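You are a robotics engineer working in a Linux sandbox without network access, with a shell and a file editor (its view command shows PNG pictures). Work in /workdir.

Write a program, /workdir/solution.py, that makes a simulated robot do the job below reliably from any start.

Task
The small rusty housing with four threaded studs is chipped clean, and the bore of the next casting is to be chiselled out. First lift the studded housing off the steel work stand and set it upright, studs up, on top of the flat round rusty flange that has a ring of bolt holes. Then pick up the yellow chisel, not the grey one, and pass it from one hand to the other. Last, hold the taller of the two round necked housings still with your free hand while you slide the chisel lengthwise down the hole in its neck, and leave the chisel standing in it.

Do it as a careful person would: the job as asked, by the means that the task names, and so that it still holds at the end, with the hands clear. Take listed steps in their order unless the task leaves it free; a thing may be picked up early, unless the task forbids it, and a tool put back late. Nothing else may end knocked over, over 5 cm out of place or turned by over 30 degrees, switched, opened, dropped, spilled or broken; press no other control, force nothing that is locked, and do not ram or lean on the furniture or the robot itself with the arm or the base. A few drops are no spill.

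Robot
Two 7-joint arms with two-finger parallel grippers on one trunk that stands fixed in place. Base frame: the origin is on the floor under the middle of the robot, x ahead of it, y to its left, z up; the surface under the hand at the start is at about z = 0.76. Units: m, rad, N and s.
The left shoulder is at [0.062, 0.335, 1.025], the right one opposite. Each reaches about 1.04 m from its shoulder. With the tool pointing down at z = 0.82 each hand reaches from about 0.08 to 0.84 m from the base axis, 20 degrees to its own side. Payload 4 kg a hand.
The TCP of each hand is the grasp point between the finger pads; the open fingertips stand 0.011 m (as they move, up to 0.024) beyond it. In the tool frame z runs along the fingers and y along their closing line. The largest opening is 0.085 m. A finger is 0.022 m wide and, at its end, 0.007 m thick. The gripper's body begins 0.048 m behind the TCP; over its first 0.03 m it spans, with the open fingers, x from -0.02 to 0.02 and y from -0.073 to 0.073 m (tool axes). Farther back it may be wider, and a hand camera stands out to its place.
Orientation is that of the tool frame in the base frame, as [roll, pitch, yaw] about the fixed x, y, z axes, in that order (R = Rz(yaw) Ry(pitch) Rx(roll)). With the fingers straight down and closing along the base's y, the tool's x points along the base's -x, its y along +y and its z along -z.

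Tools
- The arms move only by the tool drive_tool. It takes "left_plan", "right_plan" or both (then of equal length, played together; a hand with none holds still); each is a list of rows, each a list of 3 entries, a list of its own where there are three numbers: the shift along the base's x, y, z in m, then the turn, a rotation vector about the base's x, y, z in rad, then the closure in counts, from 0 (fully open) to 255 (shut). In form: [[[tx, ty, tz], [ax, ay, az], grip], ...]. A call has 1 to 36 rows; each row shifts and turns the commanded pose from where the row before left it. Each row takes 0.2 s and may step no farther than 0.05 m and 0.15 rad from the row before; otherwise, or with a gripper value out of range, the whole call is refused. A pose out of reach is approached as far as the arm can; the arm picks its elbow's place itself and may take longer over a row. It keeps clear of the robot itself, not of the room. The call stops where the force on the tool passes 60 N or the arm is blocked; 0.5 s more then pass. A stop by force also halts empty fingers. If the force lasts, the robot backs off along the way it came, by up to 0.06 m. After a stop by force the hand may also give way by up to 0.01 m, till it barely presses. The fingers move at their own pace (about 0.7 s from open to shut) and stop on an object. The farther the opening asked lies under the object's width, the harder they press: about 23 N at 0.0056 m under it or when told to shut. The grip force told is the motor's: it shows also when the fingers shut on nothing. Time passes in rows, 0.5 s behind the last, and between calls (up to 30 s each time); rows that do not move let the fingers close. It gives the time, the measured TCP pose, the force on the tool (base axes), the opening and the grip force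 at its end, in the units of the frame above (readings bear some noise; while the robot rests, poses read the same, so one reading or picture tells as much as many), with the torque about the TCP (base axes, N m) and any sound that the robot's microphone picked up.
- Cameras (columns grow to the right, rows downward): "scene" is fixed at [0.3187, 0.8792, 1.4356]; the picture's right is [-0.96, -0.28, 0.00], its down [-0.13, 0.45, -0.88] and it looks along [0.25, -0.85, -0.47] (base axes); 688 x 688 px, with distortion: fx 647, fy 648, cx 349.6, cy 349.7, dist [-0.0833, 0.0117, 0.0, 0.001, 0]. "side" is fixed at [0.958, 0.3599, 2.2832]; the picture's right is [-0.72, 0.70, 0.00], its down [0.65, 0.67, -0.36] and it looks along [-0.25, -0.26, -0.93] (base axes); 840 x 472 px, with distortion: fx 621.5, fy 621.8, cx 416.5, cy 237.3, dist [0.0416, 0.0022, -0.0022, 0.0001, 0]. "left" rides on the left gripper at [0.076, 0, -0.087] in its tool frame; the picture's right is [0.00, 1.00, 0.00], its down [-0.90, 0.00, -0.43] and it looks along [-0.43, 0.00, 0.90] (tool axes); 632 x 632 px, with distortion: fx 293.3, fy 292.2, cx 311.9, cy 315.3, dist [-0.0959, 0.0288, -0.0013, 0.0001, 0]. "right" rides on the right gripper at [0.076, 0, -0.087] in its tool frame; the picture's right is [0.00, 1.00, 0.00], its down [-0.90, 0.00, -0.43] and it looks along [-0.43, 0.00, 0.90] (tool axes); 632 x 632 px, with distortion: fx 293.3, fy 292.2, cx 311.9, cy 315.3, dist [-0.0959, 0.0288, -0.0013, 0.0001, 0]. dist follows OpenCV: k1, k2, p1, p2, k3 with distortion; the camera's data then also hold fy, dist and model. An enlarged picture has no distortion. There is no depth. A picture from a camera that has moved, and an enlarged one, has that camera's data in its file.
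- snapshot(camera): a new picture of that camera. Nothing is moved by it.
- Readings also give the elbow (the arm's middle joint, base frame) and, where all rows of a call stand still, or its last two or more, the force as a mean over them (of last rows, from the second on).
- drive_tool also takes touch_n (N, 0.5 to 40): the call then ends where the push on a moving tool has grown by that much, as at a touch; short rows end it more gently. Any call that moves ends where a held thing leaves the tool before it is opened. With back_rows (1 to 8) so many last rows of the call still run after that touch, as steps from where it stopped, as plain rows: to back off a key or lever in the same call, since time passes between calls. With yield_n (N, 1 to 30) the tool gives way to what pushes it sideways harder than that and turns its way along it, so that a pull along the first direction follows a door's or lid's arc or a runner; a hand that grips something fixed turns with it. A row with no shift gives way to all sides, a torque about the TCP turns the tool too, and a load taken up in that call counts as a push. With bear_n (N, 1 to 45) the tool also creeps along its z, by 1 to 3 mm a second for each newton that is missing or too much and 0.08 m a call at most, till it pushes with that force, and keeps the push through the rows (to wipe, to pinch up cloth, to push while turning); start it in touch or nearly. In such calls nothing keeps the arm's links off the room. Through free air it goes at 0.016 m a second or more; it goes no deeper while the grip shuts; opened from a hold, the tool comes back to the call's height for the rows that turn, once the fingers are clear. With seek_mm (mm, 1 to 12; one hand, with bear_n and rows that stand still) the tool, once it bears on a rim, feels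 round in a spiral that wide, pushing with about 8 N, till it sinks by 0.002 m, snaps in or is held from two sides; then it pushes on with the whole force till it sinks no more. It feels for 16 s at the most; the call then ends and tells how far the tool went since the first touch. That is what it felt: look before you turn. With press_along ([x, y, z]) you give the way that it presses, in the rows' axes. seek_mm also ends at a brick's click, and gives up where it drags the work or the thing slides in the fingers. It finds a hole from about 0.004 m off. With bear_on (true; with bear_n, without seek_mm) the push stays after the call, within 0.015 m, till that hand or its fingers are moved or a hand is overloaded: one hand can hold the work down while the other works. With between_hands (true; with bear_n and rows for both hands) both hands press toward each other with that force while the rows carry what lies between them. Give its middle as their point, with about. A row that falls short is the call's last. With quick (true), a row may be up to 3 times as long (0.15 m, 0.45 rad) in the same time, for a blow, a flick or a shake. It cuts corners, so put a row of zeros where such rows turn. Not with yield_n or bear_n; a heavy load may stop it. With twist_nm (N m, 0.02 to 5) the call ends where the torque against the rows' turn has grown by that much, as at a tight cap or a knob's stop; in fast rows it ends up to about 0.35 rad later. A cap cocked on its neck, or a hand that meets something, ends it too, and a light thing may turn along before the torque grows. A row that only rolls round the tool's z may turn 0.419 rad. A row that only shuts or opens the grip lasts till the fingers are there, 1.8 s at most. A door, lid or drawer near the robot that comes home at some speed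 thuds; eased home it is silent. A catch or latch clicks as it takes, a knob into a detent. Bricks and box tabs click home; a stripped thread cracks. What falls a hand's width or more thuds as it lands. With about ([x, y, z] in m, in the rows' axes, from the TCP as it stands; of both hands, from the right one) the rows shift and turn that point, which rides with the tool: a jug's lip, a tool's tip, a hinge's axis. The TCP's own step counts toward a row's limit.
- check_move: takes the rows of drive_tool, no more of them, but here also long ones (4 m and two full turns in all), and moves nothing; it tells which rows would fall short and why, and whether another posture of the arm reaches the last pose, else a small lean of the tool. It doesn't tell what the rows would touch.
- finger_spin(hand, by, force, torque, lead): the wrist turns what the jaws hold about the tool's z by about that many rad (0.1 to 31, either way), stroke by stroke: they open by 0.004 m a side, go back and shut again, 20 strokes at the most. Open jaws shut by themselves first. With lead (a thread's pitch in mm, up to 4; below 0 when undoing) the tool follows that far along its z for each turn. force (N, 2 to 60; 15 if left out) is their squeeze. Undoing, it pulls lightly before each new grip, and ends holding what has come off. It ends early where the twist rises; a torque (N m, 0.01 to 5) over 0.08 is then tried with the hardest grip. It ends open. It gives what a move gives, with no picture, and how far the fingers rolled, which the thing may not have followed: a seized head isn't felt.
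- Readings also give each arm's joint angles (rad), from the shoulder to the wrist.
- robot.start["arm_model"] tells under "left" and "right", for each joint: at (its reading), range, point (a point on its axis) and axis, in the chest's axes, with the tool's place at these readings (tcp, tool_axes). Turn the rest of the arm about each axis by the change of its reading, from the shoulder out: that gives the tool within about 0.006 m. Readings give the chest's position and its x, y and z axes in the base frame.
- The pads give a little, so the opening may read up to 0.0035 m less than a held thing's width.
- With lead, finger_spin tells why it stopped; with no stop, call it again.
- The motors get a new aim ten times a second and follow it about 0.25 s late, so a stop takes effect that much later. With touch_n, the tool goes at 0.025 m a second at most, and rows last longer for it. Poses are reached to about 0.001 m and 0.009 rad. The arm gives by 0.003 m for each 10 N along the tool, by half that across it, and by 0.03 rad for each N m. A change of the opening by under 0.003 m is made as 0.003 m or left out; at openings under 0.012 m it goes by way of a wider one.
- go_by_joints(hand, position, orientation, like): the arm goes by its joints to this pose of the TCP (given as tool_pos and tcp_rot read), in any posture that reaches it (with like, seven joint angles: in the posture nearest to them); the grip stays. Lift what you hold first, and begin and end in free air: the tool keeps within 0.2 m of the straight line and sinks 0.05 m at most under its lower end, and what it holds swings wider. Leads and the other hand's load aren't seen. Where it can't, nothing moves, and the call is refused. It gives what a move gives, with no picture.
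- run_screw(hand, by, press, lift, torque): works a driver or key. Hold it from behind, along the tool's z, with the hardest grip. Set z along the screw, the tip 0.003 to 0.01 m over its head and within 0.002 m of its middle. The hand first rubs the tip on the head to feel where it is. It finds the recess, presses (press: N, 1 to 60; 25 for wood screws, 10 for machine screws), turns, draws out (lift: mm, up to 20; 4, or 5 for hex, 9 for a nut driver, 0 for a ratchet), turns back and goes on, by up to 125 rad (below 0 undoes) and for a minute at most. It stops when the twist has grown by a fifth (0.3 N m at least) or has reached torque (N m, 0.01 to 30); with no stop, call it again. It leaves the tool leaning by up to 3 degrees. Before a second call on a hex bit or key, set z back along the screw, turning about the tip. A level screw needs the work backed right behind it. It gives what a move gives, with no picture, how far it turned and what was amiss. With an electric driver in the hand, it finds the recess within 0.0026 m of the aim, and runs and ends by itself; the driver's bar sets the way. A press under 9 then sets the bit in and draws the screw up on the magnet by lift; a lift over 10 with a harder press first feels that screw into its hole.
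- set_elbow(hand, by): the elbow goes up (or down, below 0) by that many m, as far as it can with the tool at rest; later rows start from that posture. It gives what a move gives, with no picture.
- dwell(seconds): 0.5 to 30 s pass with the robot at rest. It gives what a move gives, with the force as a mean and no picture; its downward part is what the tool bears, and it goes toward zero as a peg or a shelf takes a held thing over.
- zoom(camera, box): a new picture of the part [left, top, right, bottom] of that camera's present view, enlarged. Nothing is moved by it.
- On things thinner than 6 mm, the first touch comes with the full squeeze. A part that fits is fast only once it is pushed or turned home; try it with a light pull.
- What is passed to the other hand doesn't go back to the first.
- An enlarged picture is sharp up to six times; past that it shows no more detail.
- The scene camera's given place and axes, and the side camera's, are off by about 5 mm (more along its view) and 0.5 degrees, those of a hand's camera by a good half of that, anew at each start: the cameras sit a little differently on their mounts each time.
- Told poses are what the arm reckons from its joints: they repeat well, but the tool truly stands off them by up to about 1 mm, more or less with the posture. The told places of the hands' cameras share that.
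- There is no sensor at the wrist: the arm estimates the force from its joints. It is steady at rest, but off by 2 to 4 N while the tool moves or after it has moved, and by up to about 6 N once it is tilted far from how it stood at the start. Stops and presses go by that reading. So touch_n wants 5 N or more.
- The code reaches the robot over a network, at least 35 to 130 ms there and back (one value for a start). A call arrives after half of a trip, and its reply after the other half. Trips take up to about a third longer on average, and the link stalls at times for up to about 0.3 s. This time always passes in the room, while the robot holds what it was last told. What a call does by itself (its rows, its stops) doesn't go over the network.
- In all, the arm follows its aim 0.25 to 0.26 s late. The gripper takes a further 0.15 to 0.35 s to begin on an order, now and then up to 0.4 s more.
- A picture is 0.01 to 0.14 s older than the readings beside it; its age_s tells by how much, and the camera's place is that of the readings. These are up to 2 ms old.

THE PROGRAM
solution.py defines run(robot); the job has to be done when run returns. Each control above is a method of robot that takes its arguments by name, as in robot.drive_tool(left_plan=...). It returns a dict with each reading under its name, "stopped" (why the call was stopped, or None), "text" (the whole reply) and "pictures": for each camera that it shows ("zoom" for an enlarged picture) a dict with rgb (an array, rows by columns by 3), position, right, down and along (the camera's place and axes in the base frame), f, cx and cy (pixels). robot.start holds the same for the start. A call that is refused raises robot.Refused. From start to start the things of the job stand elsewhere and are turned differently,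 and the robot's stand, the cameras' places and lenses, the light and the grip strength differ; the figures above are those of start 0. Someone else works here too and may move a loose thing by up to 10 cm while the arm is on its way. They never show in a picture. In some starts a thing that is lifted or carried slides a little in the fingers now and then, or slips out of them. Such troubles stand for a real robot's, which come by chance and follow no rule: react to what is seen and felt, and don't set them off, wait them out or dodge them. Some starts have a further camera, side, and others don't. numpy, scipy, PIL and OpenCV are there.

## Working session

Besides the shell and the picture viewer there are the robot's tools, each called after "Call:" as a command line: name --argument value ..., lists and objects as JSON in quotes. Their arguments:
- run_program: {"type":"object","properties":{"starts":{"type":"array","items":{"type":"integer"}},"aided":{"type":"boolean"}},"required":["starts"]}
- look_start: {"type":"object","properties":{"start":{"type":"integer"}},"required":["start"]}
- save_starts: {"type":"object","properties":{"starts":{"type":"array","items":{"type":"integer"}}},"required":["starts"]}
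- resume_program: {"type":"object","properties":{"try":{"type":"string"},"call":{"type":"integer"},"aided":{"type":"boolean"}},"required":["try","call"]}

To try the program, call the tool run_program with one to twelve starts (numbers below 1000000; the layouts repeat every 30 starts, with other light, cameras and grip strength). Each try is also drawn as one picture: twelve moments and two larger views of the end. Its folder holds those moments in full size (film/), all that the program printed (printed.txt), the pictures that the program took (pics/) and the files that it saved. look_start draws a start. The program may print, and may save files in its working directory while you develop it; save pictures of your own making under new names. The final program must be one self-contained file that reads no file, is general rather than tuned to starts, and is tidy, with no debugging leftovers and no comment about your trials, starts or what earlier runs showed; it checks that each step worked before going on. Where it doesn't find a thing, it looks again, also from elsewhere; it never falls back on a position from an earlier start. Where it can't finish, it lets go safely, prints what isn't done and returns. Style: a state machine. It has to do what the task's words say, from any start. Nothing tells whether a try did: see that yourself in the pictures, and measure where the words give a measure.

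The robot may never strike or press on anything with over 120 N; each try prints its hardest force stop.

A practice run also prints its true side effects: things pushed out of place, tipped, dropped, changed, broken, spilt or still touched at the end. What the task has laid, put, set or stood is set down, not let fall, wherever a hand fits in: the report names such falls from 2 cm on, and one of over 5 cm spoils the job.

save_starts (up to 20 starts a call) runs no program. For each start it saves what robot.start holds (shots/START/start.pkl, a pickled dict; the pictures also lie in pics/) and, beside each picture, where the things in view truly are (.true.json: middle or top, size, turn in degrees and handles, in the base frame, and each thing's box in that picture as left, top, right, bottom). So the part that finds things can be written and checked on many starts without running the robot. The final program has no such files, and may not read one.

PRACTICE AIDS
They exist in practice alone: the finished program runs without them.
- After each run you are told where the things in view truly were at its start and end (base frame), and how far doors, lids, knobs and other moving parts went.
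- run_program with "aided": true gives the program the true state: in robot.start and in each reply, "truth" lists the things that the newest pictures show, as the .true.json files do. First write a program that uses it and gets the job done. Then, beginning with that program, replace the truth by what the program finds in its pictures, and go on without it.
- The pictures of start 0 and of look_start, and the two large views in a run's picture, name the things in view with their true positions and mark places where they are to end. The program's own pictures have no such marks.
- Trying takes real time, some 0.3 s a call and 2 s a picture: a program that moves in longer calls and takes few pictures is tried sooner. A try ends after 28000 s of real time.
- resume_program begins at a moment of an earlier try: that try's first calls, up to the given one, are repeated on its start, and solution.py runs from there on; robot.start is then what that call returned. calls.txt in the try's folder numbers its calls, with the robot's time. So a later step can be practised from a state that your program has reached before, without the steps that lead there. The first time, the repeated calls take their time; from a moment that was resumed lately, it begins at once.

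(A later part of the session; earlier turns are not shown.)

Call:
run_program --starts '[15,14,19,20,21,22,23,24]' --aided true

```text
start 15: the program ran to its end; ended at 755 s after 319 calls; force stops 1, the hardest at 79 N; side effects: none; picture: runs/024_start15/film.png
truly, at the start (base frame, m): studded suction housing middle [0.873, 0.103, 1.022], turned -87.0 degrees; adapter flange middle [0.693, -0.361, 0.775], turned -82.0 degrees; yellow cold chisel middle [0.634, -0.106, 0.771], turned -72.0 degrees; tall bearing housing middle [0.744, 0.413, 0.819], turned -65.0 degrees; tall housing bush top [0.744, 0.413, 0.76], turned -90.0 degrees
truly, at the end (base frame, m): studded suction housing middle [0.695, -0.355, 0.827], turned -125.0 degrees; adapter flange middle [0.693, -0.361, 0.775], turned -82.0 degrees; yellow cold chisel middle [0.507, 0.035, 0.771], turned -64.0 degrees; tall bearing housing middle [0.745, 0.414, 0.819], turned -67.0 degrees; tall housing bush top [0.745, 0.414, 0.76], turned -92.0 degrees; lattice gate middle [0.476, -0.586, 1.183], turned to 0.0 degrees (shut 32.0, open -35.0); slatted gate leaf middle [0.364, -0.641, 1.186], turned to 0.0 degrees (shut 0.0, open 170.0); short bearing housing middle [0.605, 0.461, 0.794], turned -43.0 degrees
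truly, parts that move: lattice gate turns from 32 (shut) to -35 (open) degrees: 0 at the start, 0 to 0 on the way, 0 at the end; slatted gate leaf turns from 0 (shut) to 170 (open) degrees: 0 at the start, 0 to 0 on the way, 0 at the end
171.8 hold_casting: the chisel slipped out of the left hand
310.0 raise_chisel: the chisel slipped out of the left hand
INJECT insert_chisel left [0.6753, 0.4744, 1.0906]
398.5 insert_chisel: the chisel slipped out of the left hand
485.2 move_chisel_clear: the left arm stopped in row 7 (left hand): the force on the tool passed its limit at 79 N (the readings are from after the stop); t
487.1 recover: the chisel slipped out of the left hand
522.8 raise_chisel: the chisel slipped out of the left hand
555.1 grip_chisel: the chisel slipped out of the left hand
592.6 grip_chisel: the chisel slipped out of the left hand
634.9 raise_chisel: the chisel slipped out of the left hand
670.6 raise_chisel: the chisel slipped out of the left hand
733.7 move_chisel_clear: the chisel slipped out of the left hand
751.8 Giving up: grip_chisel does not succeed.
755.2 Not done: stand the chisel in the tall housing's bore.
repeats {'grip_chisel': 12, 'raise_chisel': 7, 'inspect_chisel': 3, 'hold_casting': 2, 'recover': 11, 'find_chisel': 11, 'move_chisel_clear': 2}

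start 14: the program ran to its end; ended at 289 s after 125 calls; force stops 0; side effects: none; picture: runs/024_start14/film.png
truly, at the start (base frame, m): studded suction housing middle [0.873, 0.053, 1.022], turned -87.0 degrees; adapter flange middle [0.693, -0.411, 0.775], turned -82.0 degrees; yellow cold chisel middle [0.451, -0.14, 0.771], turned -76.0 degrees; tall bearing housing middle [0.744, 0.363, 0.819], turned -65.0 degrees; tall housing bush top [0.744, 0.363, 0.76], turned -90.0 degrees
truly, at the end (base frame, m): studded suction housing middle [0.695, -0.411, 0.827], turned -170.0 degrees; adapter flange middle [0.693, -0.411, 0.775], turned -82.0 degrees; yellow cold chisel middle [0.747, 0.356, 0.858], turned 135.0 degrees; tall bearing housing middle [0.742, 0.362, 0.819], turned -66.0 degrees; tall housing bush top [0.742, 0.362, 0.76], turned -91.0 degrees; short bearing housing middle [0.605, 0.411, 0.794], turned -43.0 degrees; scale flake middle [0.848, 0.188, 0.967], turned 20.0 degrees; steel work stand middle [0.87, 0.092, 0.892], turned -75.0 degrees; rust flake middle [0.551, 0.669, 0.762], turned 103.0 degrees; rust flake middle [1.013, 0.314, 0.762], turned 87.0 degrees
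truly, parts that move: lattice gate turns from 32 (shut) to -35 (open) degrees: 0 at the start, 0 to 0 on the way, 0 at the end; slatted gate leaf turns from 0 (shut) to 170 (open) degrees: 0 at the start, 0 to 0 on the way, 0 at the end
INJECT hold_casting left [0.624, 0.2697, 1.0892]
181.1 hold_casting: the chisel slipped out of the left hand
288.7 The job is done.
repeats {'grip_chisel': 2, 'raise_chisel': 2, 'inspect_chisel': 2, 'hold_casting': 2}

start 19: the program ran to its end; ended at 295 s after 136 calls; force stops 0; side effects: none; picture: runs/024_start19/film.png
truly, at the start (base frame, m): studded suction housing middle [0.873, 0.053, 1.022], turned -87.0 degrees; adapter flange middle [0.693, -0.411, 0.775], turned -82.0 degrees; yellow cold chisel middle [0.537, -0.151, 0.771], turned 162.0 degrees; tall bearing housing middle [0.744, 0.363, 0.819], turned -65.0 degrees; tall housing bush top [0.744, 0.363, 0.76], turned -90.0 degrees
truly, at the end (base frame, m): studded suction housing middle [0.696, -0.412, 0.827], turned -140.0 degrees; adapter flange middle [0.693, -0.411, 0.775], turned -82.0 degrees; yellow cold chisel middle [0.747, 0.359, 0.858], turned 135.0 degrees; tall bearing housing middle [0.741, 0.364, 0.819], turned -65.0 degrees; tall housing bush top [0.741, 0.364, 0.76], turned -90.0 degrees; short bearing housing middle [0.605, 0.411, 0.794], turned -43.0 degrees; steel work stand middle [0.87, 0.092, 0.892], turned -75.0 degrees; rust flake middle [1.013, 0.314, 0.762], turned 87.0 degrees
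truly, parts that move: lattice gate turns from 32 (shut) to -35 (open) degrees: 0 at the start, 0 to 0 on the way, 0 at the end; slatted gate leaf turns from 0 (shut) to 170 (open) degrees: 0 at the start, 0 to 0 on the way, 0 at the end
INJECT insert_chisel left [0.6917, 0.4156, 1.0869]
180.0 insert_chisel: the chisel slipped out of the left hand
294.3 The job is done.
repeats {'grip_chisel': 2, 'raise_chisel': 2, 'inspect_chisel': 2, 'hold_casting': 2, 'insert_chisel': 2}

start 20: the program ran to its end; ended at 741 s after 323 calls; force stops 0; side effects: none; picture: runs/024_start20/film.png
truly, at the start (base frame, m): studded suction housing middle [0.873, 0.103, 1.022], turned -87.0 degrees; adapter flange middle [0.693, -0.361, 0.775], turned -82.0 degrees; yellow cold chisel middle [0.46, 0.032, 0.771], turned -43.0 degrees; tall bearing housing middle [0.744, 0.413, 0.819], turned -65.0 degrees; tall housing bush top [0.744, 0.413, 0.76], turned -90.0 degrees
truly, at the end (base frame, m): studded suction housing middle [0.7, -0.364, 0.827], turned -148.0 degrees; adapter flange middle [0.693, -0.361, 0.775], turned -82.0 degrees; yellow cold chisel middle [0.75, 0.408, 0.857], turned 138.0 degrees; tall bearing housing middle [0.744, 0.412, 0.819], turned -68.0 degrees; short bearing housing middle [0.605, 0.461, 0.794], turned -43.0 degrees; scale flake middle [0.806, 0.232, 0.967], turned -70.0 degrees; scale flake middle [0.848, 0.238, 0.967], turned 20.0 degrees; steel work stand middle [0.87, 0.142, 0.892], turned -75.0 degrees; rust flake middle [0.672, 0.139, 0.761], turned 178.0 degrees; rust flake middle [0.551, 0.719, 0.762], turned 103.0 degrees; rust flake middle [0.715, 0.104, 0.761], turned -88.0 degrees; rust flake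 middle [0.681, 0.079, 0.761], turned -25.0 degrees; rust flake middle [0.659, 0.055, 0.761], turned 44.0 degrees; rust flake middle [0.721, 0.035, 0.761], turned 44.0 degrees; rust flake middle [1.013, 0.364, 0.762], turned 87.0 degrees
truly, parts that move: lattice gate turns from 32 (shut) to -35 (open) degrees: 0 at the start, 0 to 0 on the way, 0 at the end; slatted gate leaf turns from 0 (shut) to 170 (open) degrees: 0 at the start, 0 to 0 on the way, 0 at the end
140.7 raise_chisel: the chisel slipped out of the right hand
INJECT hold_casting left [0.5777, 0.1465, 1.0849]
203.3 hold_casting: the chisel slipped out of the left hand
333.2 raise_chisel: the chisel slipped out of the left hand
438.8 hold_casting: the chisel slipped out of the left hand
487.9 raise_chisel: the chisel slipped out of the left hand
530.0 grip_chisel: the chisel slipped out of the left hand
600.5 move_chisel_clear: the chisel slipped out of the left hand
643.2 raise_chisel: the chisel slipped out of the left hand
741.0 The job is done.
repeats {'grip_chisel': 11, 'raise_chisel': 8, 'recover': 8, 'find_chisel': 8, 'inspect_chisel': 4, 'hold_casting': 3, 'move_chisel_clear': 3}

start 21: the program ran to its end; ended at 288 s after 127 calls; force stops 0; side effects: none; picture: runs/024_start21/film.png
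truly, at the start (base frame, m): studded suction housing middle [0.873, 0.053, 1.022], turned -87.0 degrees; adapter flange middle [0.693, -0.411, 0.775], turned -82.0 degrees; yellow cold chisel middle [0.507, -0.259, 0.771], turned -1.0 degrees; tall bearing housing middle [0.744, 0.363, 0.819], turned -65.0 degrees; tall housing bush top [0.744, 0.363, 0.76], turned -90.0 degrees; scale flake middle [0.806, 0.182, 0.967], turned -70.0 degrees
truly, at the end (base frame, m): studded suction housing middle [0.698, -0.412, 0.827], turned -110.0 degrees; adapter flange middle [0.693, -0.411, 0.775], turned -82.0 degrees; yellow cold chisel middle [0.747, 0.357, 0.857], turned 135.0 degrees; tall bearing housing middle [0.742, 0.362, 0.819], turned -70.0 degrees; tall housing bush top [0.742, 0.362, 0.76], turned -95.0 degrees; short bearing housing middle [0.605, 0.411, 0.794], turned -43.0 degrees; scale flake middle [0.806, 0.182, 0.967], turned -70.0 degrees; steel work stand middle [0.87, 0.092, 0.892], turned -75.0 degrees; rust flake middle [0.551, 0.669, 0.762], turned 103.0 degrees; rust flake middle [1.013, 0.314, 0.762], turned 87.0 degrees
truly, parts that move: lattice gate turns from 32 (shut) to -35 (open) degrees: 0 at the start, 0 to 0 on the way, 0 at the end; slatted gate leaf turns from 0 (shut) to 170 (open) degrees: 0 at the start, 0 to 0 on the way, 0 at the end
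INJECT hold_casting left [0.6363, 0.2952, 1.0858]
181.3 hold_casting: the chisel slipped out of the left hand
287.9 The job is done.
repeats {'grip_chisel': 2, 'raise_chisel': 2, 'inspect_chisel': 2, 'hold_casting': 2}

start 22: the program ran to its end; ended at 306 s after 137 calls; force stops 0; side effects: none; picture: runs/024_start22/film.png
truly, at the start (base frame, m): studded suction housing middle [0.872, 0.053, 1.022], turned -87.0 degrees; adapter flange middle [0.693, -0.411, 0.775], turned -82.0 degrees; yellow cold chisel middle [0.456, -0.136, 0.771], turned 48.0 degrees; tall bearing housing middle [0.744, 0.364, 0.819], turned -65.0 degrees; tall housing bush top [0.744, 0.364, 0.76], turned -90.0 degrees; lattice gate middle [0.477, -0.636, 1.183], turned to 0.0 degrees (shut 32.0, open -35.0)
truly, at the end (base frame, m): studded suction housing middle [0.698, -0.412, 0.827], turned -125.0 degrees; adapter flange middle [0.693, -0.411, 0.775], turned -82.0 degrees; yellow cold chisel middle [0.748, 0.368, 0.858], turned -134.0 degrees; tall bearing housing middle [0.744, 0.361, 0.819], turned -68.0 degrees; short bearing housing middle [0.605, 0.411, 0.794], turned -43.0 degrees; scale flake middle [0.806, 0.182, 0.967], turned -70.0 degrees; steel work stand middle [0.87, 0.092, 0.892], turned -75.0 degrees; rust flake middle [0.737, 0.739, 0.762], turned -163.0 degrees; rust flake middle [1.013, 0.314, 0.762], turned 87.0 degrees
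truly, parts that move: lattice gate turns from 32 (shut) to -35 (open) degrees: 0 at the start, 0 to 0 on the way, 0 at the end; slatted gate leaf turns from 0 (shut) to 170 (open) degrees: 0 at the start, 0 to 0 on the way, 0 at the end
INJECT insert_chisel left [0.708, 0.4035, 1.0851]
183.4 insert_chisel: the chisel slipped out of the left hand
306.1 The job is done.
repeats {'grip_chisel': 2, 'raise_chisel': 2, 'inspect_chisel': 2, 'hold_casting': 2, 'insert_chisel': 2}

start 23: the program ran to its end; ended at 641 s after 248 calls; force stops 0; side effects: none; picture: runs/024_start23/film.png
truly, at the start (base frame, m): studded suction housing middle [0.872, 0.003, 1.022], turned -87.0 degrees; adapter flange middle [0.693, -0.461, 0.775], turned -82.0 degrees; yellow cold chisel middle [0.534, -0.074, 0.771], turned 28.0 degrees; tall bearing housing middle [0.744, 0.313, 0.819], turned -65.0 degrees; tall housing bush top [0.744, 0.313, 0.76], turned -90.0 degrees
truly, at the end (base frame, m): studded suction housing middle [0.695, -0.464, 0.827], turned -144.0 degrees; adapter flange middle [0.693, -0.461, 0.775], turned -82.0 degrees; yellow cold chisel middle [0.737, 0.319, 0.857], turned -47.0 degrees; tall bearing housing middle [0.741, 0.312, 0.819], turned -65.0 degrees; short bearing housing middle [0.605, 0.361, 0.794], turned -43.0 degrees; scale flake middle [0.806, 0.132, 0.967], turned -70.0 degrees; scale flake middle [0.848, 0.138, 0.967], turned 20.0 degrees; steel work stand middle [0.87, 0.042, 0.892], turned -75.0 degrees; rust flake middle [0.672, 0.039, 0.761], turned 178.0 degrees; rust flake middle [0.551, 0.619, 0.762], turned 103.0 degrees; rust flake middle [1.013, 0.264, 0.762], turned 87.0 degrees
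truly, parts that move: lattice gate turns from 32 (shut) to -35 (open) degrees: 0 at the start, 0 to 0 on the way, 0 at the end; slatted gate leaf turns from 0 (shut) to 170 (open) degrees: 0 at the start, 0 to 0 on the way, 0 at the end
148.1 grip_chisel: the chisel slipped out of the right hand
INJECT hold_casting left [0.6449, 0.2991, 1.083]
235.1 hold_casting: the chisel slipped out of the left hand
312.9 grip_chisel: the chisel slipped out of the left hand
361.8 grip_chisel: the chisel slipped out of the left hand
452.2 move_chisel_clear: the chisel slipped out of the left hand
499.5 raise_chisel: the chisel slipped out of the left hand
545.7 raise_chisel: the chisel slipped out of the left hand
641.0 The job is done.
repeats {'grip_chisel': 8, 'recover': 7, 'find_chisel': 7, 'raise_chisel': 4, 'inspect_chisel': 2, 'hold_casting': 2}

start 24: the program ran to its end; ended at 533 s after 236 calls; force stops 0; side effects: none; picture: runs/024_start24/film.png
truly, at the start (base frame, m): studded suction housing middle [0.873, 0.103, 1.022], turned -87.0 degrees; adapter flange middle [0.693, -0.361, 0.775], turned -82.0 degrees; yellow cold chisel middle [0.576, -0.165, 0.771], turned -137.0 degrees; tall bearing housing middle [0.744, 0.413, 0.819], turned -65.0 degrees; tall housing bush top [0.744, 0.413, 0.76], turned -90.0 degrees
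truly, at the end (base frame, m): studded suction housing middle [0.706, -0.361, 0.827], turned -74.0 degrees; adapter flange middle [0.693, -0.361, 0.775], turned -82.0 degrees; yellow cold chisel middle [0.747, 0.408, 0.858], turned 138.0 degrees; tall bearing housing middle [0.741, 0.413, 0.819], turned -68.0 degrees; short bearing housing middle [0.605, 0.461, 0.794], turned -43.0 degrees; steel work stand middle [0.87, 0.142, 0.892], turned -75.0 degrees; rust flake middle [1.013, 0.364, 0.762], turned 87.0 degrees
truly, parts that move: lattice gate turns from 32 (shut) to -35 (open) degrees: 0 at the start, 0 to 4.6 on the way, 4.6 at the end; slatted gate leaf turns from 0 (shut) to 170 (open) degrees: 0 at the start, 0 to 0 on the way, 0 at the end
105.7 set_housing: the right arm stopped in row 2 (right hand): the arm was blocked; the commanded pose is now the measured one
INJECT insert_chisel left [0.7167, 0.4375, 1.0875]
290.9 insert_chisel: the chisel slipped out of the left hand
407.0 raise_chisel: the chisel slipped out of the left hand
444.2 grip_chisel: the chisel slipped out of the left hand
532.9 The job is done.
repeats {'grip_housing': 2, 'lift_housing': 2, 'set_housing': 2, 'recover': 4, 'grip_chisel': 4, 'raise_chisel': 3, 'inspect_chisel': 2, 'hold_casting': 2, 'insert_chisel': 2, 'find_chisel': 4}
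```

```bash
cd /workdir && Q=1 ./lg 024_start24 "== grip_housing" 62 | cut -c1-215
```

```text
== grip_housing
#13 48.7 drive[1] right [0.437,-0.368,1.167] F[-1.1,3.1,-0.6] w0.0851 q[-0.3,-0.2,0.0,1.8,-0.3,1.1,0.4]  
#14 52.2 go_by right [0.816,0.018,1.17] F[-1.4,2.4,-2.1] w0.0851 q[0.3,0.8,-0.0,0.7,-0.6,0.9,0.4]  
#16 56.7 go_by right [0.77,0.102,1.17] F[-1.9,3.9,-2.8] w0.0851 q[0.7,0.8,0.0,0.7,0.5,0.9,-0.4]  
   find_housing -> [0.878 0.106 1.035] z[0.39 0.08 0.92] s2.19 | true [0.873,0.103,1.022] y-87.0 t25 
#18 61.9 go_by right [0.728,0.068,1.14] F[-3.2,3.7,-0.9] w0.0851 q[1.3,0.8,1.3,1.5,1.7,-0.3,-0.8]  
#19 63.3 drive[1] right [0.728,0.068,1.14] F[-3.1,3.9,-1.5] w0.0256 q[1.3,0.8,1.3,1.5,1.7,-0.3,-0.8]  
#20 64.9 drive[5] right [0.79,0.086,1.069] F[-2.7,2.5,-1.1] w0.0256 q[1.2,1.0,1.1,1.3,1.5,-0.3,-0.7]  
   refine housing [0.881 0.107 1.038] z[0.39 0.08 0.92] s1.30
#22 68.2 drive[11] touch right [0.836,0.101,1.048] F[-6.1,2.6,-1.0] w0.0259 q[1.1,1.1,1.1,1.1,1.6,-0.3,-1.0]  
#23 69.6 drive[1] right [0.837,0.1,1.052] F[-3.3,5.0,1.6] w0.009 q[1.1,1.1,1.2,1.1,1.7,-0.4,-1.0]  
== lift_housing
#24 72.1 drive[6] right [0.818,0.095,1.09] F[-2.2,3.5,-10.2] w0.009 q[1.1,1.0,1.2,1.1,1.7,-0.4,-1.0]  
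#25 73.4 dwell right [0.818,0.095,1.09] F[-2.1,3.6,-10.2] w0.009 q[1.1,1.0,1.2,1.1,1.7,-0.4,-1.0]  
#26 76.3 drive[5] right [0.76,0.078,1.106] F[-3.9,4.9,-10.4] w0.009 q[1.4,1.5,1.7,1.6,0.4,-0.6,-0.3]  
#27 78.5 drive[4] right [0.645,0.047,1.104] F[-3.9,4.4,-7.9] w0.009 q[1.6,1.5,1.8,2.0,0.4,-0.7,-0.2]  
#28 83.4 go_by right [0.645,0.047,1.104] F[-2.8,5.3,-8.8] w0.009 q[1.5,0.9,1.2,2.0,-0.2,-0.7,0.9]  
#29 86.0 go_by right [0.646,0.046,1.103] F[-3.4,5.0,-10.3] w0.009 q[1.2,0.7,0.6,2.0,-0.5,-0.9,1.5]  
#30 88.4 go_by right [0.645,0.046,1.104] F[-4.6,5.8,-9.7] w0.009 q[0.8,0.6,-0.0,2.0,-0.6,-1.1,1.9]  
== set_housing
#31 92.2 drive[16] right [0.658,-0.404,0.989] F[-3.7,4.8,-9.3] w0.009 q[-0.1,0.6,0.2,2.3,0.3,-1.1,1.4]  
   find_flange -> None | true [0.693,-0.361,0.775] y-82.0 t0 
#33 93.6 drive[3] right [0.639,-0.397,1.058] F[-3.0,3.9,-10.2] w0.009 q[-0.1,0.4,0.2,2.3,0.3,-0.9,1.3]  
   find_flange -> None | true [0.693,-0.361,0.775] y-82.0 t0 
#35 95.9 drive[7] right [0.65,-0.353,0.889] F[-4.9,4.5,-9.9] w0.009 q[0.0,1.2,0.1,2.3,0.0,-1.9,1.5]  
#36 97.3 drive[4] right [0.65,-0.354,0.86] F[-4.0,4.2,-9.9] w0.009 q[-0.0,1.3,0.1,2.3,0.0,-2.0,1.5]  
#37 100.7 drive[17] touch right [0.65,-0.354,0.838] F[-2.1,6.1,-4.5] w0.009 q[-0.0,1.3,0.1,2.2,0.0,-2.0,1.5]  TOUCH14
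#38 103.1 drive[1] right [0.65,-0.354,0.837] F[-5.4,5.9,-1.0] w0.0256 q[-0.0,1.3,0.1,2.2,0.0,-2.0,1.5]  
#39 104.8 drive[3] right [0.605,-0.354,0.837] F[-4.0,4.8,-1.2] w0.0256 q[-0.4,1.5,-0.3,2.3,0.4,-2.0,2.1]  
#40 105.7 drive[5] right [0.604,-0.352,0.849] F[-3.8,4.4,0.2] w0.0256 q[-0.5,1.4,-0.4,2.4,0.4,-2.0,2.2]  stopped in row 2 (right hand): the arm was blocked; the commanded pose is n
PRINT set_housing: the right arm stopped in row 2 (right hand): the arm was blocked; the commanded pose is now the measured one
== recover
#41 107.1 drive[1] right [0.604,-0.352,0.849] F[-3.9,4.3,0.2] w0.0506 q[-0.5,1.4,-0.4,2.4,0.4,-2.0,2.2]  
#42 108.2 drive[2] right [0.632,-0.373,0.854] F[-4.5,4.1,-1.5] w0.0506 q[-0.5,1.3,-0.4,2.3,0.4,-1.8,2.1]  
#43 110.2 drive[7] right [0.661,-0.378,1.1] F[-3.8,5.3,-1.5] w0.0506 q[-0.7,0.5,-0.7,2.3,0.1,-1.1,1.9]  
== search_housing
#44 117.3 go_by right [0.438,-0.368,1.167] F[-1.0,1.4,-2.1] w0.0506 q[-0.3,-0.2,0.0,1.8,-0.3,1.1,0.4]  
#45 118.8 drive[1] right [0.438,-0.368,1.167] F[-1.1,1.4,-2.1] w0.0851 q[-0.3,-0.2,0.0,1.8,-0.3,1.1,0.4]  
#46 122.7 go_by left [0.62,0.167,1.215] F[-2.8,0.8,-0.5] w0.0851 q[0.3,0.2,-0.1,1.4,0.2,0.9,-0.2]  
#48 125.2 go_by left [0.489,0.266,1.216] F[-3.5,0.9,-2.5] w0.0851 q[0.2,-0.1,-0.0,1.6,0.1,1.1,-0.2]  
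#50 129.1 go_by left [0.454,0.462,1.166] F[-1.8,-2.4,-2.4] w0.0851 q[-0.6,-0.2,0.0,1.8,-0.5,1.0,0.6]  
#52 131.9 go_by right [0.674,-0.16,1.214] F[-2.1,2.7,-2.1] w0.0851 q[0.2,0.3,-0.0,1.1,-0.0,1.0,0.0]  
#54 133.6 go_by right [0.54,-0.194,1.217] F[-0.7,2.8,-0.6] w0.0851 q[0.4,0.1,-0.0,1.4,0.2,1.2,-0.2]  
#56 136.4 go_by right [0.437,-0.368,1.166] F[-1.2,4.0,-1.8] w0.0851 q[-0.3,-0.2,0.0,1.8,-0.3,1.1,0.4]  
   find_housing -> [ 0.665 -0.363  0.843] z[0.02 0.02 1.  ] s2.14 | true [0.664,-0.365,0.827] y-98.0 t0 
   find_flat_chisel -> [ 0.578 -0.164  0.771] z[-0.73 -0.68 -0.  ] s4.35 | true [0.576,-0.165,0.771] y-137.0 t0 
== grip_housing
#58 148.0 drive[1] right [0.437,-0.368,1.167] F[-1.4,4.2,-1.6] w0.0851 q[-0.3,-0.2,0.0,1.8,-0.3,1.1,0.4]  
#59 151.8 go_by right [0.535,-0.401,1.059] F[-3.1,2.5,-1.2] w0.0851 q[-0.3,0.0,0.1,2.2,-1.3,0.5,1.4]  
#61 161.2 go_by right [0.54,-0.289,1.061] F[-1.9,4.4,-1.4] w0.0851 q[0.5,0.1,0.0,2.1,1.3,0.6,-1.5]  
   find_housing -> [ 0.663 -0.363  0.846] z[-0.    0.01  1.  ] s1.68 | true [0.664,-0.365,0.827] y-98.0 t0 
#63 162.8 drive[1] right [0.54,-0.29,1.1] F[-2.2,3.0,-0.7] w0.0851 q[0.4,0.0,-0.0,2.1,1.1,0.7,-1.2]  
#64 173.1 go_by right [0.574,-0.329,1.099] F[-3.7,3.7,-0.2] w0.0851 q[0.5,0.3,0.0,2.3,-1.1,-1.1,2.0]  
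#65 174.9 drive[1] right [0.574,-0.329,1.1] F[-4.0,4.6,0.6] w0.0259 q[0.5,0.3,0.0,2.3,-1.1,-1.1,2.0]  
#66 178.3 drive[13] right [0.574,-0.329,0.853] F[-4.7,4.0,0.4] w0.0259 q[0.5,1.1,0.0,2.4,-0.9,-1.6,1.3]  
   refine housing [ 0.667 -0.366  0.841] z[-0.    0.01  1.  ] s1.34
#68 181.5 drive[12] touch right [0.623,-0.352,0.841] F[-2.6,5.1,-1.1] w0.0259 q[0.4,1.1,0.1,2.3,-0.8,-1.5,1.4]  
#69 182.9 drive[1] right [0.624,-0.352,0.843] F[-1.4,4.0,2.7] w0.0122 q[0.4,1.1,0.1,2.3,-0.8,-1.5,1.4]  
== lift_housing
#70 185.1 drive[8] right [0.623,-0.352,0.9] F[-2.6,5.6,-9.0] w0.009 q[0.4,1.1,0.1,2.3,-0.8,-1.6,1.3]  
#71 186.7 drive[5] right [0.565,-0.254,0.97] F[-3.6,4.9,-9.2] w0.009 q[0.7,0.9,-0.1,2.3,-1.2,-1.6,1.5]  
== set_housing
```

```bash
cd /workdir && ./lg 024_start15 INJECT 75 | cut -c1-200
```

```text
INJECT
#158 398.5 drive[5] left [0.675,0.474,1.091] F[1.0,-2.0,-0.4] w0.0  
PRINT insert_chisel: the chisel slipped out of the left hand
== recover
#159 400.0 drive[1] right [0.741,0.411,0.857] F[0.2,-0.7,2.2] w0.0847  
#160 401.8 drive[5] right [0.676,0.34,0.881] F[-0.8,0.0,1.5] w0.0847  
#161 404.3 drive[6] right [0.676,0.34,1.101] F[-0.4,-0.2,3.0] w0.0847  
== find_chisel
#162 408.8 go_by right [0.437,-0.368,1.167] F[1.3,-0.6,1.9] w0.0847  
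#163 410.4 drive[1] left [0.675,0.474,1.091] F[0.1,-1.9,-0.4] w0.0851  
#164 416.2 go_by left [0.611,0.355,1.129] F[1.0,-2.4,0.0] w0.0851  
#166 420.5 go_by left [0.566,0.526,1.128] F[-0.2,-3.4,-0.4] w0.0851  
   find_standing_chisel -> None | true [0.673,0.432,0.805] y67.0 t135 
   find_flat_chisel -> [0.675 0.42  0.771] z[0.45 0.89 0.  ] s2.36 | true [0.673,0.432,0.805] y67.0 t135 
   find_propped_chisel -> [0.669 0.426 0.809] z[0.38 0.89 0.23] s3.71 | true [0.673,0.432,0.805] y67.0 t135 
   find_loose_chisel -> [0.669 0.426 0.809] z[0.38 0.89 0.23] s3.71 | true [0.673,0.432,0.805] y67.0 t135 
#168 433.3 go_by left [0.697,0.375,1.136] F[-2.2,0.0,-1.9] w0.0851  
#170 437.1 go_by left [0.535,0.466,1.126] F[2.2,-2.9,1.2] w0.0851  
   find_flat_chisel -> [0.677 0.423 0.771] z[0.46 0.89 0.  ] s2.66 | true [0.673,0.432,0.805] y67.0 t135 
   find_propped_chisel -> [0.669 0.426 0.808] z[0.37 0.89 0.25] s3.68 | true [0.673,0.432,0.805] y67.0 t135 
   find_loose_chisel -> [0.669 0.426 0.808] z[0.37 0.89 0.25] s3.68 | true [0.673,0.432,0.805] y67.0 t135 
== grip_chisel
#172 457.3 go_by left [0.631,0.335,1.1] F[-0.7,3.1,-1.1] w0.0851  
#173 458.6 drive[1] left [0.631,0.335,1.1] F[-0.3,0.7,-1.9] w0.0441  
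#174 460.4 drive[6] left [0.632,0.338,0.88] F[-0.8,0.2,0.4] w0.0441  
   refind_chisel -> [0.677 0.438 0.808] z[0.38 0.89 0.25] s3.16 | true [0.673,0.432,0.805] y67.0 t135 
#176 462.1 drive[3] left [0.645,0.361,0.833] F[-1.2,0.8,0.9] w0.0441  
#177 464.4 drive[9] touch left [0.648,0.37,0.794] F[0.1,0.1,1.6] w0.0441  
   refind_chisel -> [0.656 0.393 0.808] z[-0.4  -0.88  0.25] s2.06 | true [0.673,0.432,0.805] y67.0 t135 
   chisel_still_there -> True | true [0.673,0.432,0.805] y67.0 t135 
#179 466.3 drive[1] left [0.648,0.37,0.793] F[2.8,-1.5,1.8] w0.0217  
#180 468.6 drive[8] left [0.628,0.336,0.893] F[-1.2,1.1,-7.9] w0.0217  
#181 470.3 drive[2] left [0.628,0.335,0.946] F[-1.3,-2.4,-1.3] w0.0217  
== move_chisel_clear
#182 472.4 drive[4] left [0.627,0.336,1.1] F[-1.9,0.2,-3.4] w0.0217  
#183 474.9 drive[9] left [0.523,0.088,1.1] F[-0.8,-0.3,-4.7] w0.0217  
#184 476.7 drive[6] left [0.522,0.088,0.946] F[0.2,1.5,-4.9] w0.0217  
#185 481.3 go_by left [0.522,0.088,0.946] F[-0.1,0.0,-4.6] w0.0217  
#186 483.4 go_by left [0.604,0.006,0.946] F[-1.7,0.5,-6.4] w0.0217  
#187 485.2 drive[7] left [0.612,-0.002,0.908] F[-0.5,-2.1,-1.5] w0.0213  TOUCH7
PRINT move_chisel_clear: the left arm TOUCH7
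== recover
#188 487.1 drive[6] left [0.56,0.029,1.099] F[-0.4,0.1,0.4] w0.0  HEARD : thud
stops so far: stopped in row 6 (left hand): the held thing left the tool; the commanded p
PRINT recover: the chisel slipped out of the left hand
== recover
== find_chisel
#189 488.8 drive[1] left [0.56,0.029,1.099] F[0.8,-0.4,1.2] w0.0847  
#190 493.0 go_by left [0.374,0.019,1.158] F[2.3,-2.6,1.1] w0.0847  
#192 499.5 go_by left [0.481,0.197,1.158] F[-0.2,-1.9,0.4] w0.0847  
   find_standing_chisel -> None | true [0.422,-0.007,0.771] y-1.0 t44 
   find_flat_chisel -> [ 0.417 -0.006  0.771] z[ 1.   -0.02 -0.  ] s3.69 | true [0.422,-0.007,0.771] y-1.0 t44 
   find_propped_chisel -> None | true [0.422,-0.007,0.771] y-1.0 t44 
   find_loose_chisel -> [ 0.417 -0.006  0.771] z[ 1.   -0.02 -0.  ] s3.69 | true [0.422,-0.007,0.771] y-1.0 t44 
== grip_chisel
#194 505.6 go_by left [0.342,-0.004,1.1] F[-0.7,0.1,-0.7] w0.0847  
#195 507.0 drive[1] left [0.342,-0.004,1.1] F[-0.6,0.1,-0.7] w0.0445  
#196 508.8 drive[6] left [0.345,-0.005,0.874] F[0.1,-0.8,0.5] w0.0445  
   refind_chisel -> [ 0.429 -0.009  0.771] z[ 1.   -0.02  0.  ] s3.18 | true [0.422,-0.007,0.771] y-1.0 t44 
#198 510.4 drive[3] left [0.369,-0.007,0.826] F[-1.9,-0.9,-0.2] w0.0445  
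#199 512.6 drive[8] touch left [0.379,-0.008,0.789] F[-0.7,-1.9,2.3] w0.0445  
   refind_chisel -> [ 0.43  -0.008  0.771] z[ 1.   -0.02 -0.  ] s2.83 | true [0.422,-0.007,0.771] y-1.0 t44 
   chisel_still_there -> True | true [0.422,-0.007,0.771] y-1.0 t44 
#201 515.0 drive[1] left [0.379,-0.008,0.788] F[-0.8,-2.0,2.2] w0.022  
#202 516.2 drive[2] left [0.379,-0.008,0.808] F[2.2,-0.6,-6.6] w0.0217  
#203 517.6 drive[3] left [0.379,-0.007,0.921] F[0.9,0.3,-6.4] w0.0217  
== raise_chisel
#204 519.3 drive[6] left [0.522,0.088,0.92] F[-0.5,-0.6,-3.7] w0.0217  
#205 522.8 go_by left [0.523,0.09,0.921] F[0.8,0.1,-1.7] w0.0  HEARD : thud
stops so far: stopped (left hand): the held thing left the tool; the commanded pose is no
PRINT raise_chisel: the chisel slipped out of the left hand
== recover
#206 524.2 drive[1] left [0.523,0.09,0.92] F[0.8,0.1,-1.8] w0.0249  
#207 525.9 drive[6] left [0.518,0.077,1.02] F[-0.5,-1.2,-1.9] w0.0249  
#208 527.1 drive[3] left [0.519,0.078,1.099] F[-0.3,-0.6,-1.0] w0.0249  
```

```bash
cd /workdir && for r in 024_start20 024_start23; do ./lg $r INJECT 400 | grep "^==\|PRINT\|find_loose\|sight_\|still_there -> False\|None | true.*refind" | grep -v "recover\|== find_chisel" | cut -c1-175; echo; done
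```

```text
PRINT hold_casting: the chisel slipped out of the left hand
   find_loose_chisel -> [0.675 0.192 0.771] z[-0.99 -0.16  0.  ] s2.79 | true [0.663,0.191,0.771] y-171.0 t44 
   find_loose_chisel -> [0.673 0.191 0.771] z[-0.99 -0.15  0.  ] s2.73 | true [0.663,0.191,0.771] y-171.0 t44 
== grip_chisel
== move_chisel_clear
== grip_chisel
== raise_chisel
PRINT raise_chisel: the chisel slipped out of the left hand
   find_loose_chisel -> [0.657 0.067 0.771] z[-1.   0.1  0. ] s3.87 | true [0.648,0.067,0.771] y176.0 t0 
== grip_chisel
== move_chisel_clear
== grip_chisel
== raise_chisel
== inspect_chisel
   sight_chisel -> True held [(([0.551,0.059,0.944]),([ 0., 0.,-1.]),'in tool',([-0.046,-0.   , 0.032]),([-0.96,-0.  , 0.27]))] | true [0.551,0.059,0.949] y-166.0 t90
== hold_casting
PRINT hold_casting: the chisel slipped out of the left hand
   find_loose_chisel -> [0.477 0.126 0.771] z[ 0.75 -0.67  0.  ] s3.77 | true [0.475,0.126,0.771] y-41.0 t180 
== grip_chisel
== raise_chisel
PRINT raise_chisel: the chisel slipped out of the left hand
   find_loose_chisel -> [0.628 0.103 0.771] z[ 0.37 -0.93 -0.  ] s3.79 | true [0.624,0.104,0.771] y-69.0 t44 
== grip_chisel
PRINT grip_chisel: the chisel slipped out of the left hand
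   find_loose_chisel -> [0.614 0.1   0.771] z[ 0.37 -0.93 -0.  ] s3.90 | true [0.611,0.099,0.771] y-67.0 t0 
== grip_chisel
== raise_chisel
== inspect_chisel
   sight_chisel -> False held [(([0.549,0.059,0.948]),([ 0.01, 0.  ,-1.  ]),'in tool',([-0.043, 0.   , 0.029]),([-0.97,-0.01, 0.26]))] | true [0.568,0.04,0.956] y-45.0 t131
== move_chisel_clear
PRINT move_chisel_clear: the chisel slipped out of the left hand
   find_loose_chisel -> [ 0.561 -0.005  0.771] z[ 0.5  -0.87  0.  ] s3.78 | true [0.558,-0.006,0.771] y-60.0 t180 
== grip_chisel
== raise_chisel
PRINT raise_chisel: the chisel slipped out of the left hand
   find_loose_chisel -> [0.534 0.036 0.771] z[-0.06 -1.   -0.  ] s3.84 | true [0.53,0.036,0.771] y-93.0 t180 
== grip_chisel
== raise_chisel
== inspect_chisel
   sight_chisel -> True held [(([0.552,0.056,0.946]),([ 0.04,-0.04,-1.  ]),'in tool',([-0.044,-0.   , 0.035]),([-0.95, 0.  , 0.33]))] | true [0.551,0.057,0.951] y-41.0 t86
== hold_casting
   sight_chisel -> True held [(([0.683,0.477,1.019]),([-0., 0.,-1.]),'in tool',([-0.044,-0.   , 0.034]),([-0.95, 0.  , 0.33]))] | true [0.683,0.477,1.023] y47.0 t90
== insert_chisel
== let_go
== check_chisel
PRINT The job is done.

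PRINT hold_casting: the chisel slipped out of the left hand
   find_loose_chisel -> [0.749 0.224 0.771] z[-1.    0.03  0.  ] s3.49 | true [0.744,0.225,0.771] y178.0 t44 
   find_loose_chisel -> [0.747 0.224 0.771] z[-1.    0.02  0.  ] s3.52 | true [0.744,0.225,0.771] y178.0 t44 
== grip_chisel
PRINT grip_chisel: the chisel slipped out of the left hand
   find_loose_chisel -> [0.728 0.193 0.771] z[-0.99 -0.11  0.  ] s2.59 | true [0.724,0.193,0.771] y-174.0 t44 
== grip_chisel
PRINT grip_chisel: the chisel slipped out of the left hand
   find_loose_chisel -> [0.69  0.18  0.771] z[-0.99 -0.11  0.  ] s3.62 | true [0.686,0.179,0.771] y-174.0 t0 
   find_loose_chisel -> [0.689 0.179 0.771] z[-0.99 -0.1   0.  ] s4.15 | true [0.686,0.179,0.771] y-174.0 t0 
== grip_chisel
== move_chisel_clear
PRINT move_chisel_clear: the chisel slipped out of the left hand
   find_loose_chisel -> [0.498 0.091 0.771] z[ 0.7  -0.71  0.  ] s3.78 | true [0.498,0.092,0.771] y-45.0 t0 
== grip_chisel
== raise_chisel
PRINT raise_chisel: the chisel slipped out of the left hand
   find_loose_chisel -> [0.526 0.051 0.771] z[ 0.62 -0.79 -0.  ] s3.89 | true [0.526,0.052,0.771] y-51.0 t0 
== grip_chisel
== raise_chisel
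PRINT raise_chisel: the chisel slipped out of the left hand
   find_loose_chisel -> [0.493 0.04  0.771] z[-0.14 -0.99  0.  ] s4.01 | true [0.492,0.04,0.771] y-97.0 t0 
== grip_chisel
== raise_chisel
== inspect_chisel
   sight_chisel -> True held [(([0.532,0.059,0.947]),([ 0.06,-0.06,-1.  ]),'in tool',([-0.043,-0.   , 0.033]),([-0.94,-0.  , 0.34]))] | true [0.532,0.058,0.951] y-45.0 t94
== hold_casting
   sight_chisel -> True held [(([0.683,0.378,1.019]),([-0.01, 0.  ,-1.  ]),'in tool',([-0.043,-0.   , 0.032]),([-0.94, 0.  , 0.34]))] | true [0.684,0.376,1.023] y151.0 t90
== insert_chisel
== let_go
== check_chisel
PRINT The job is done.
```

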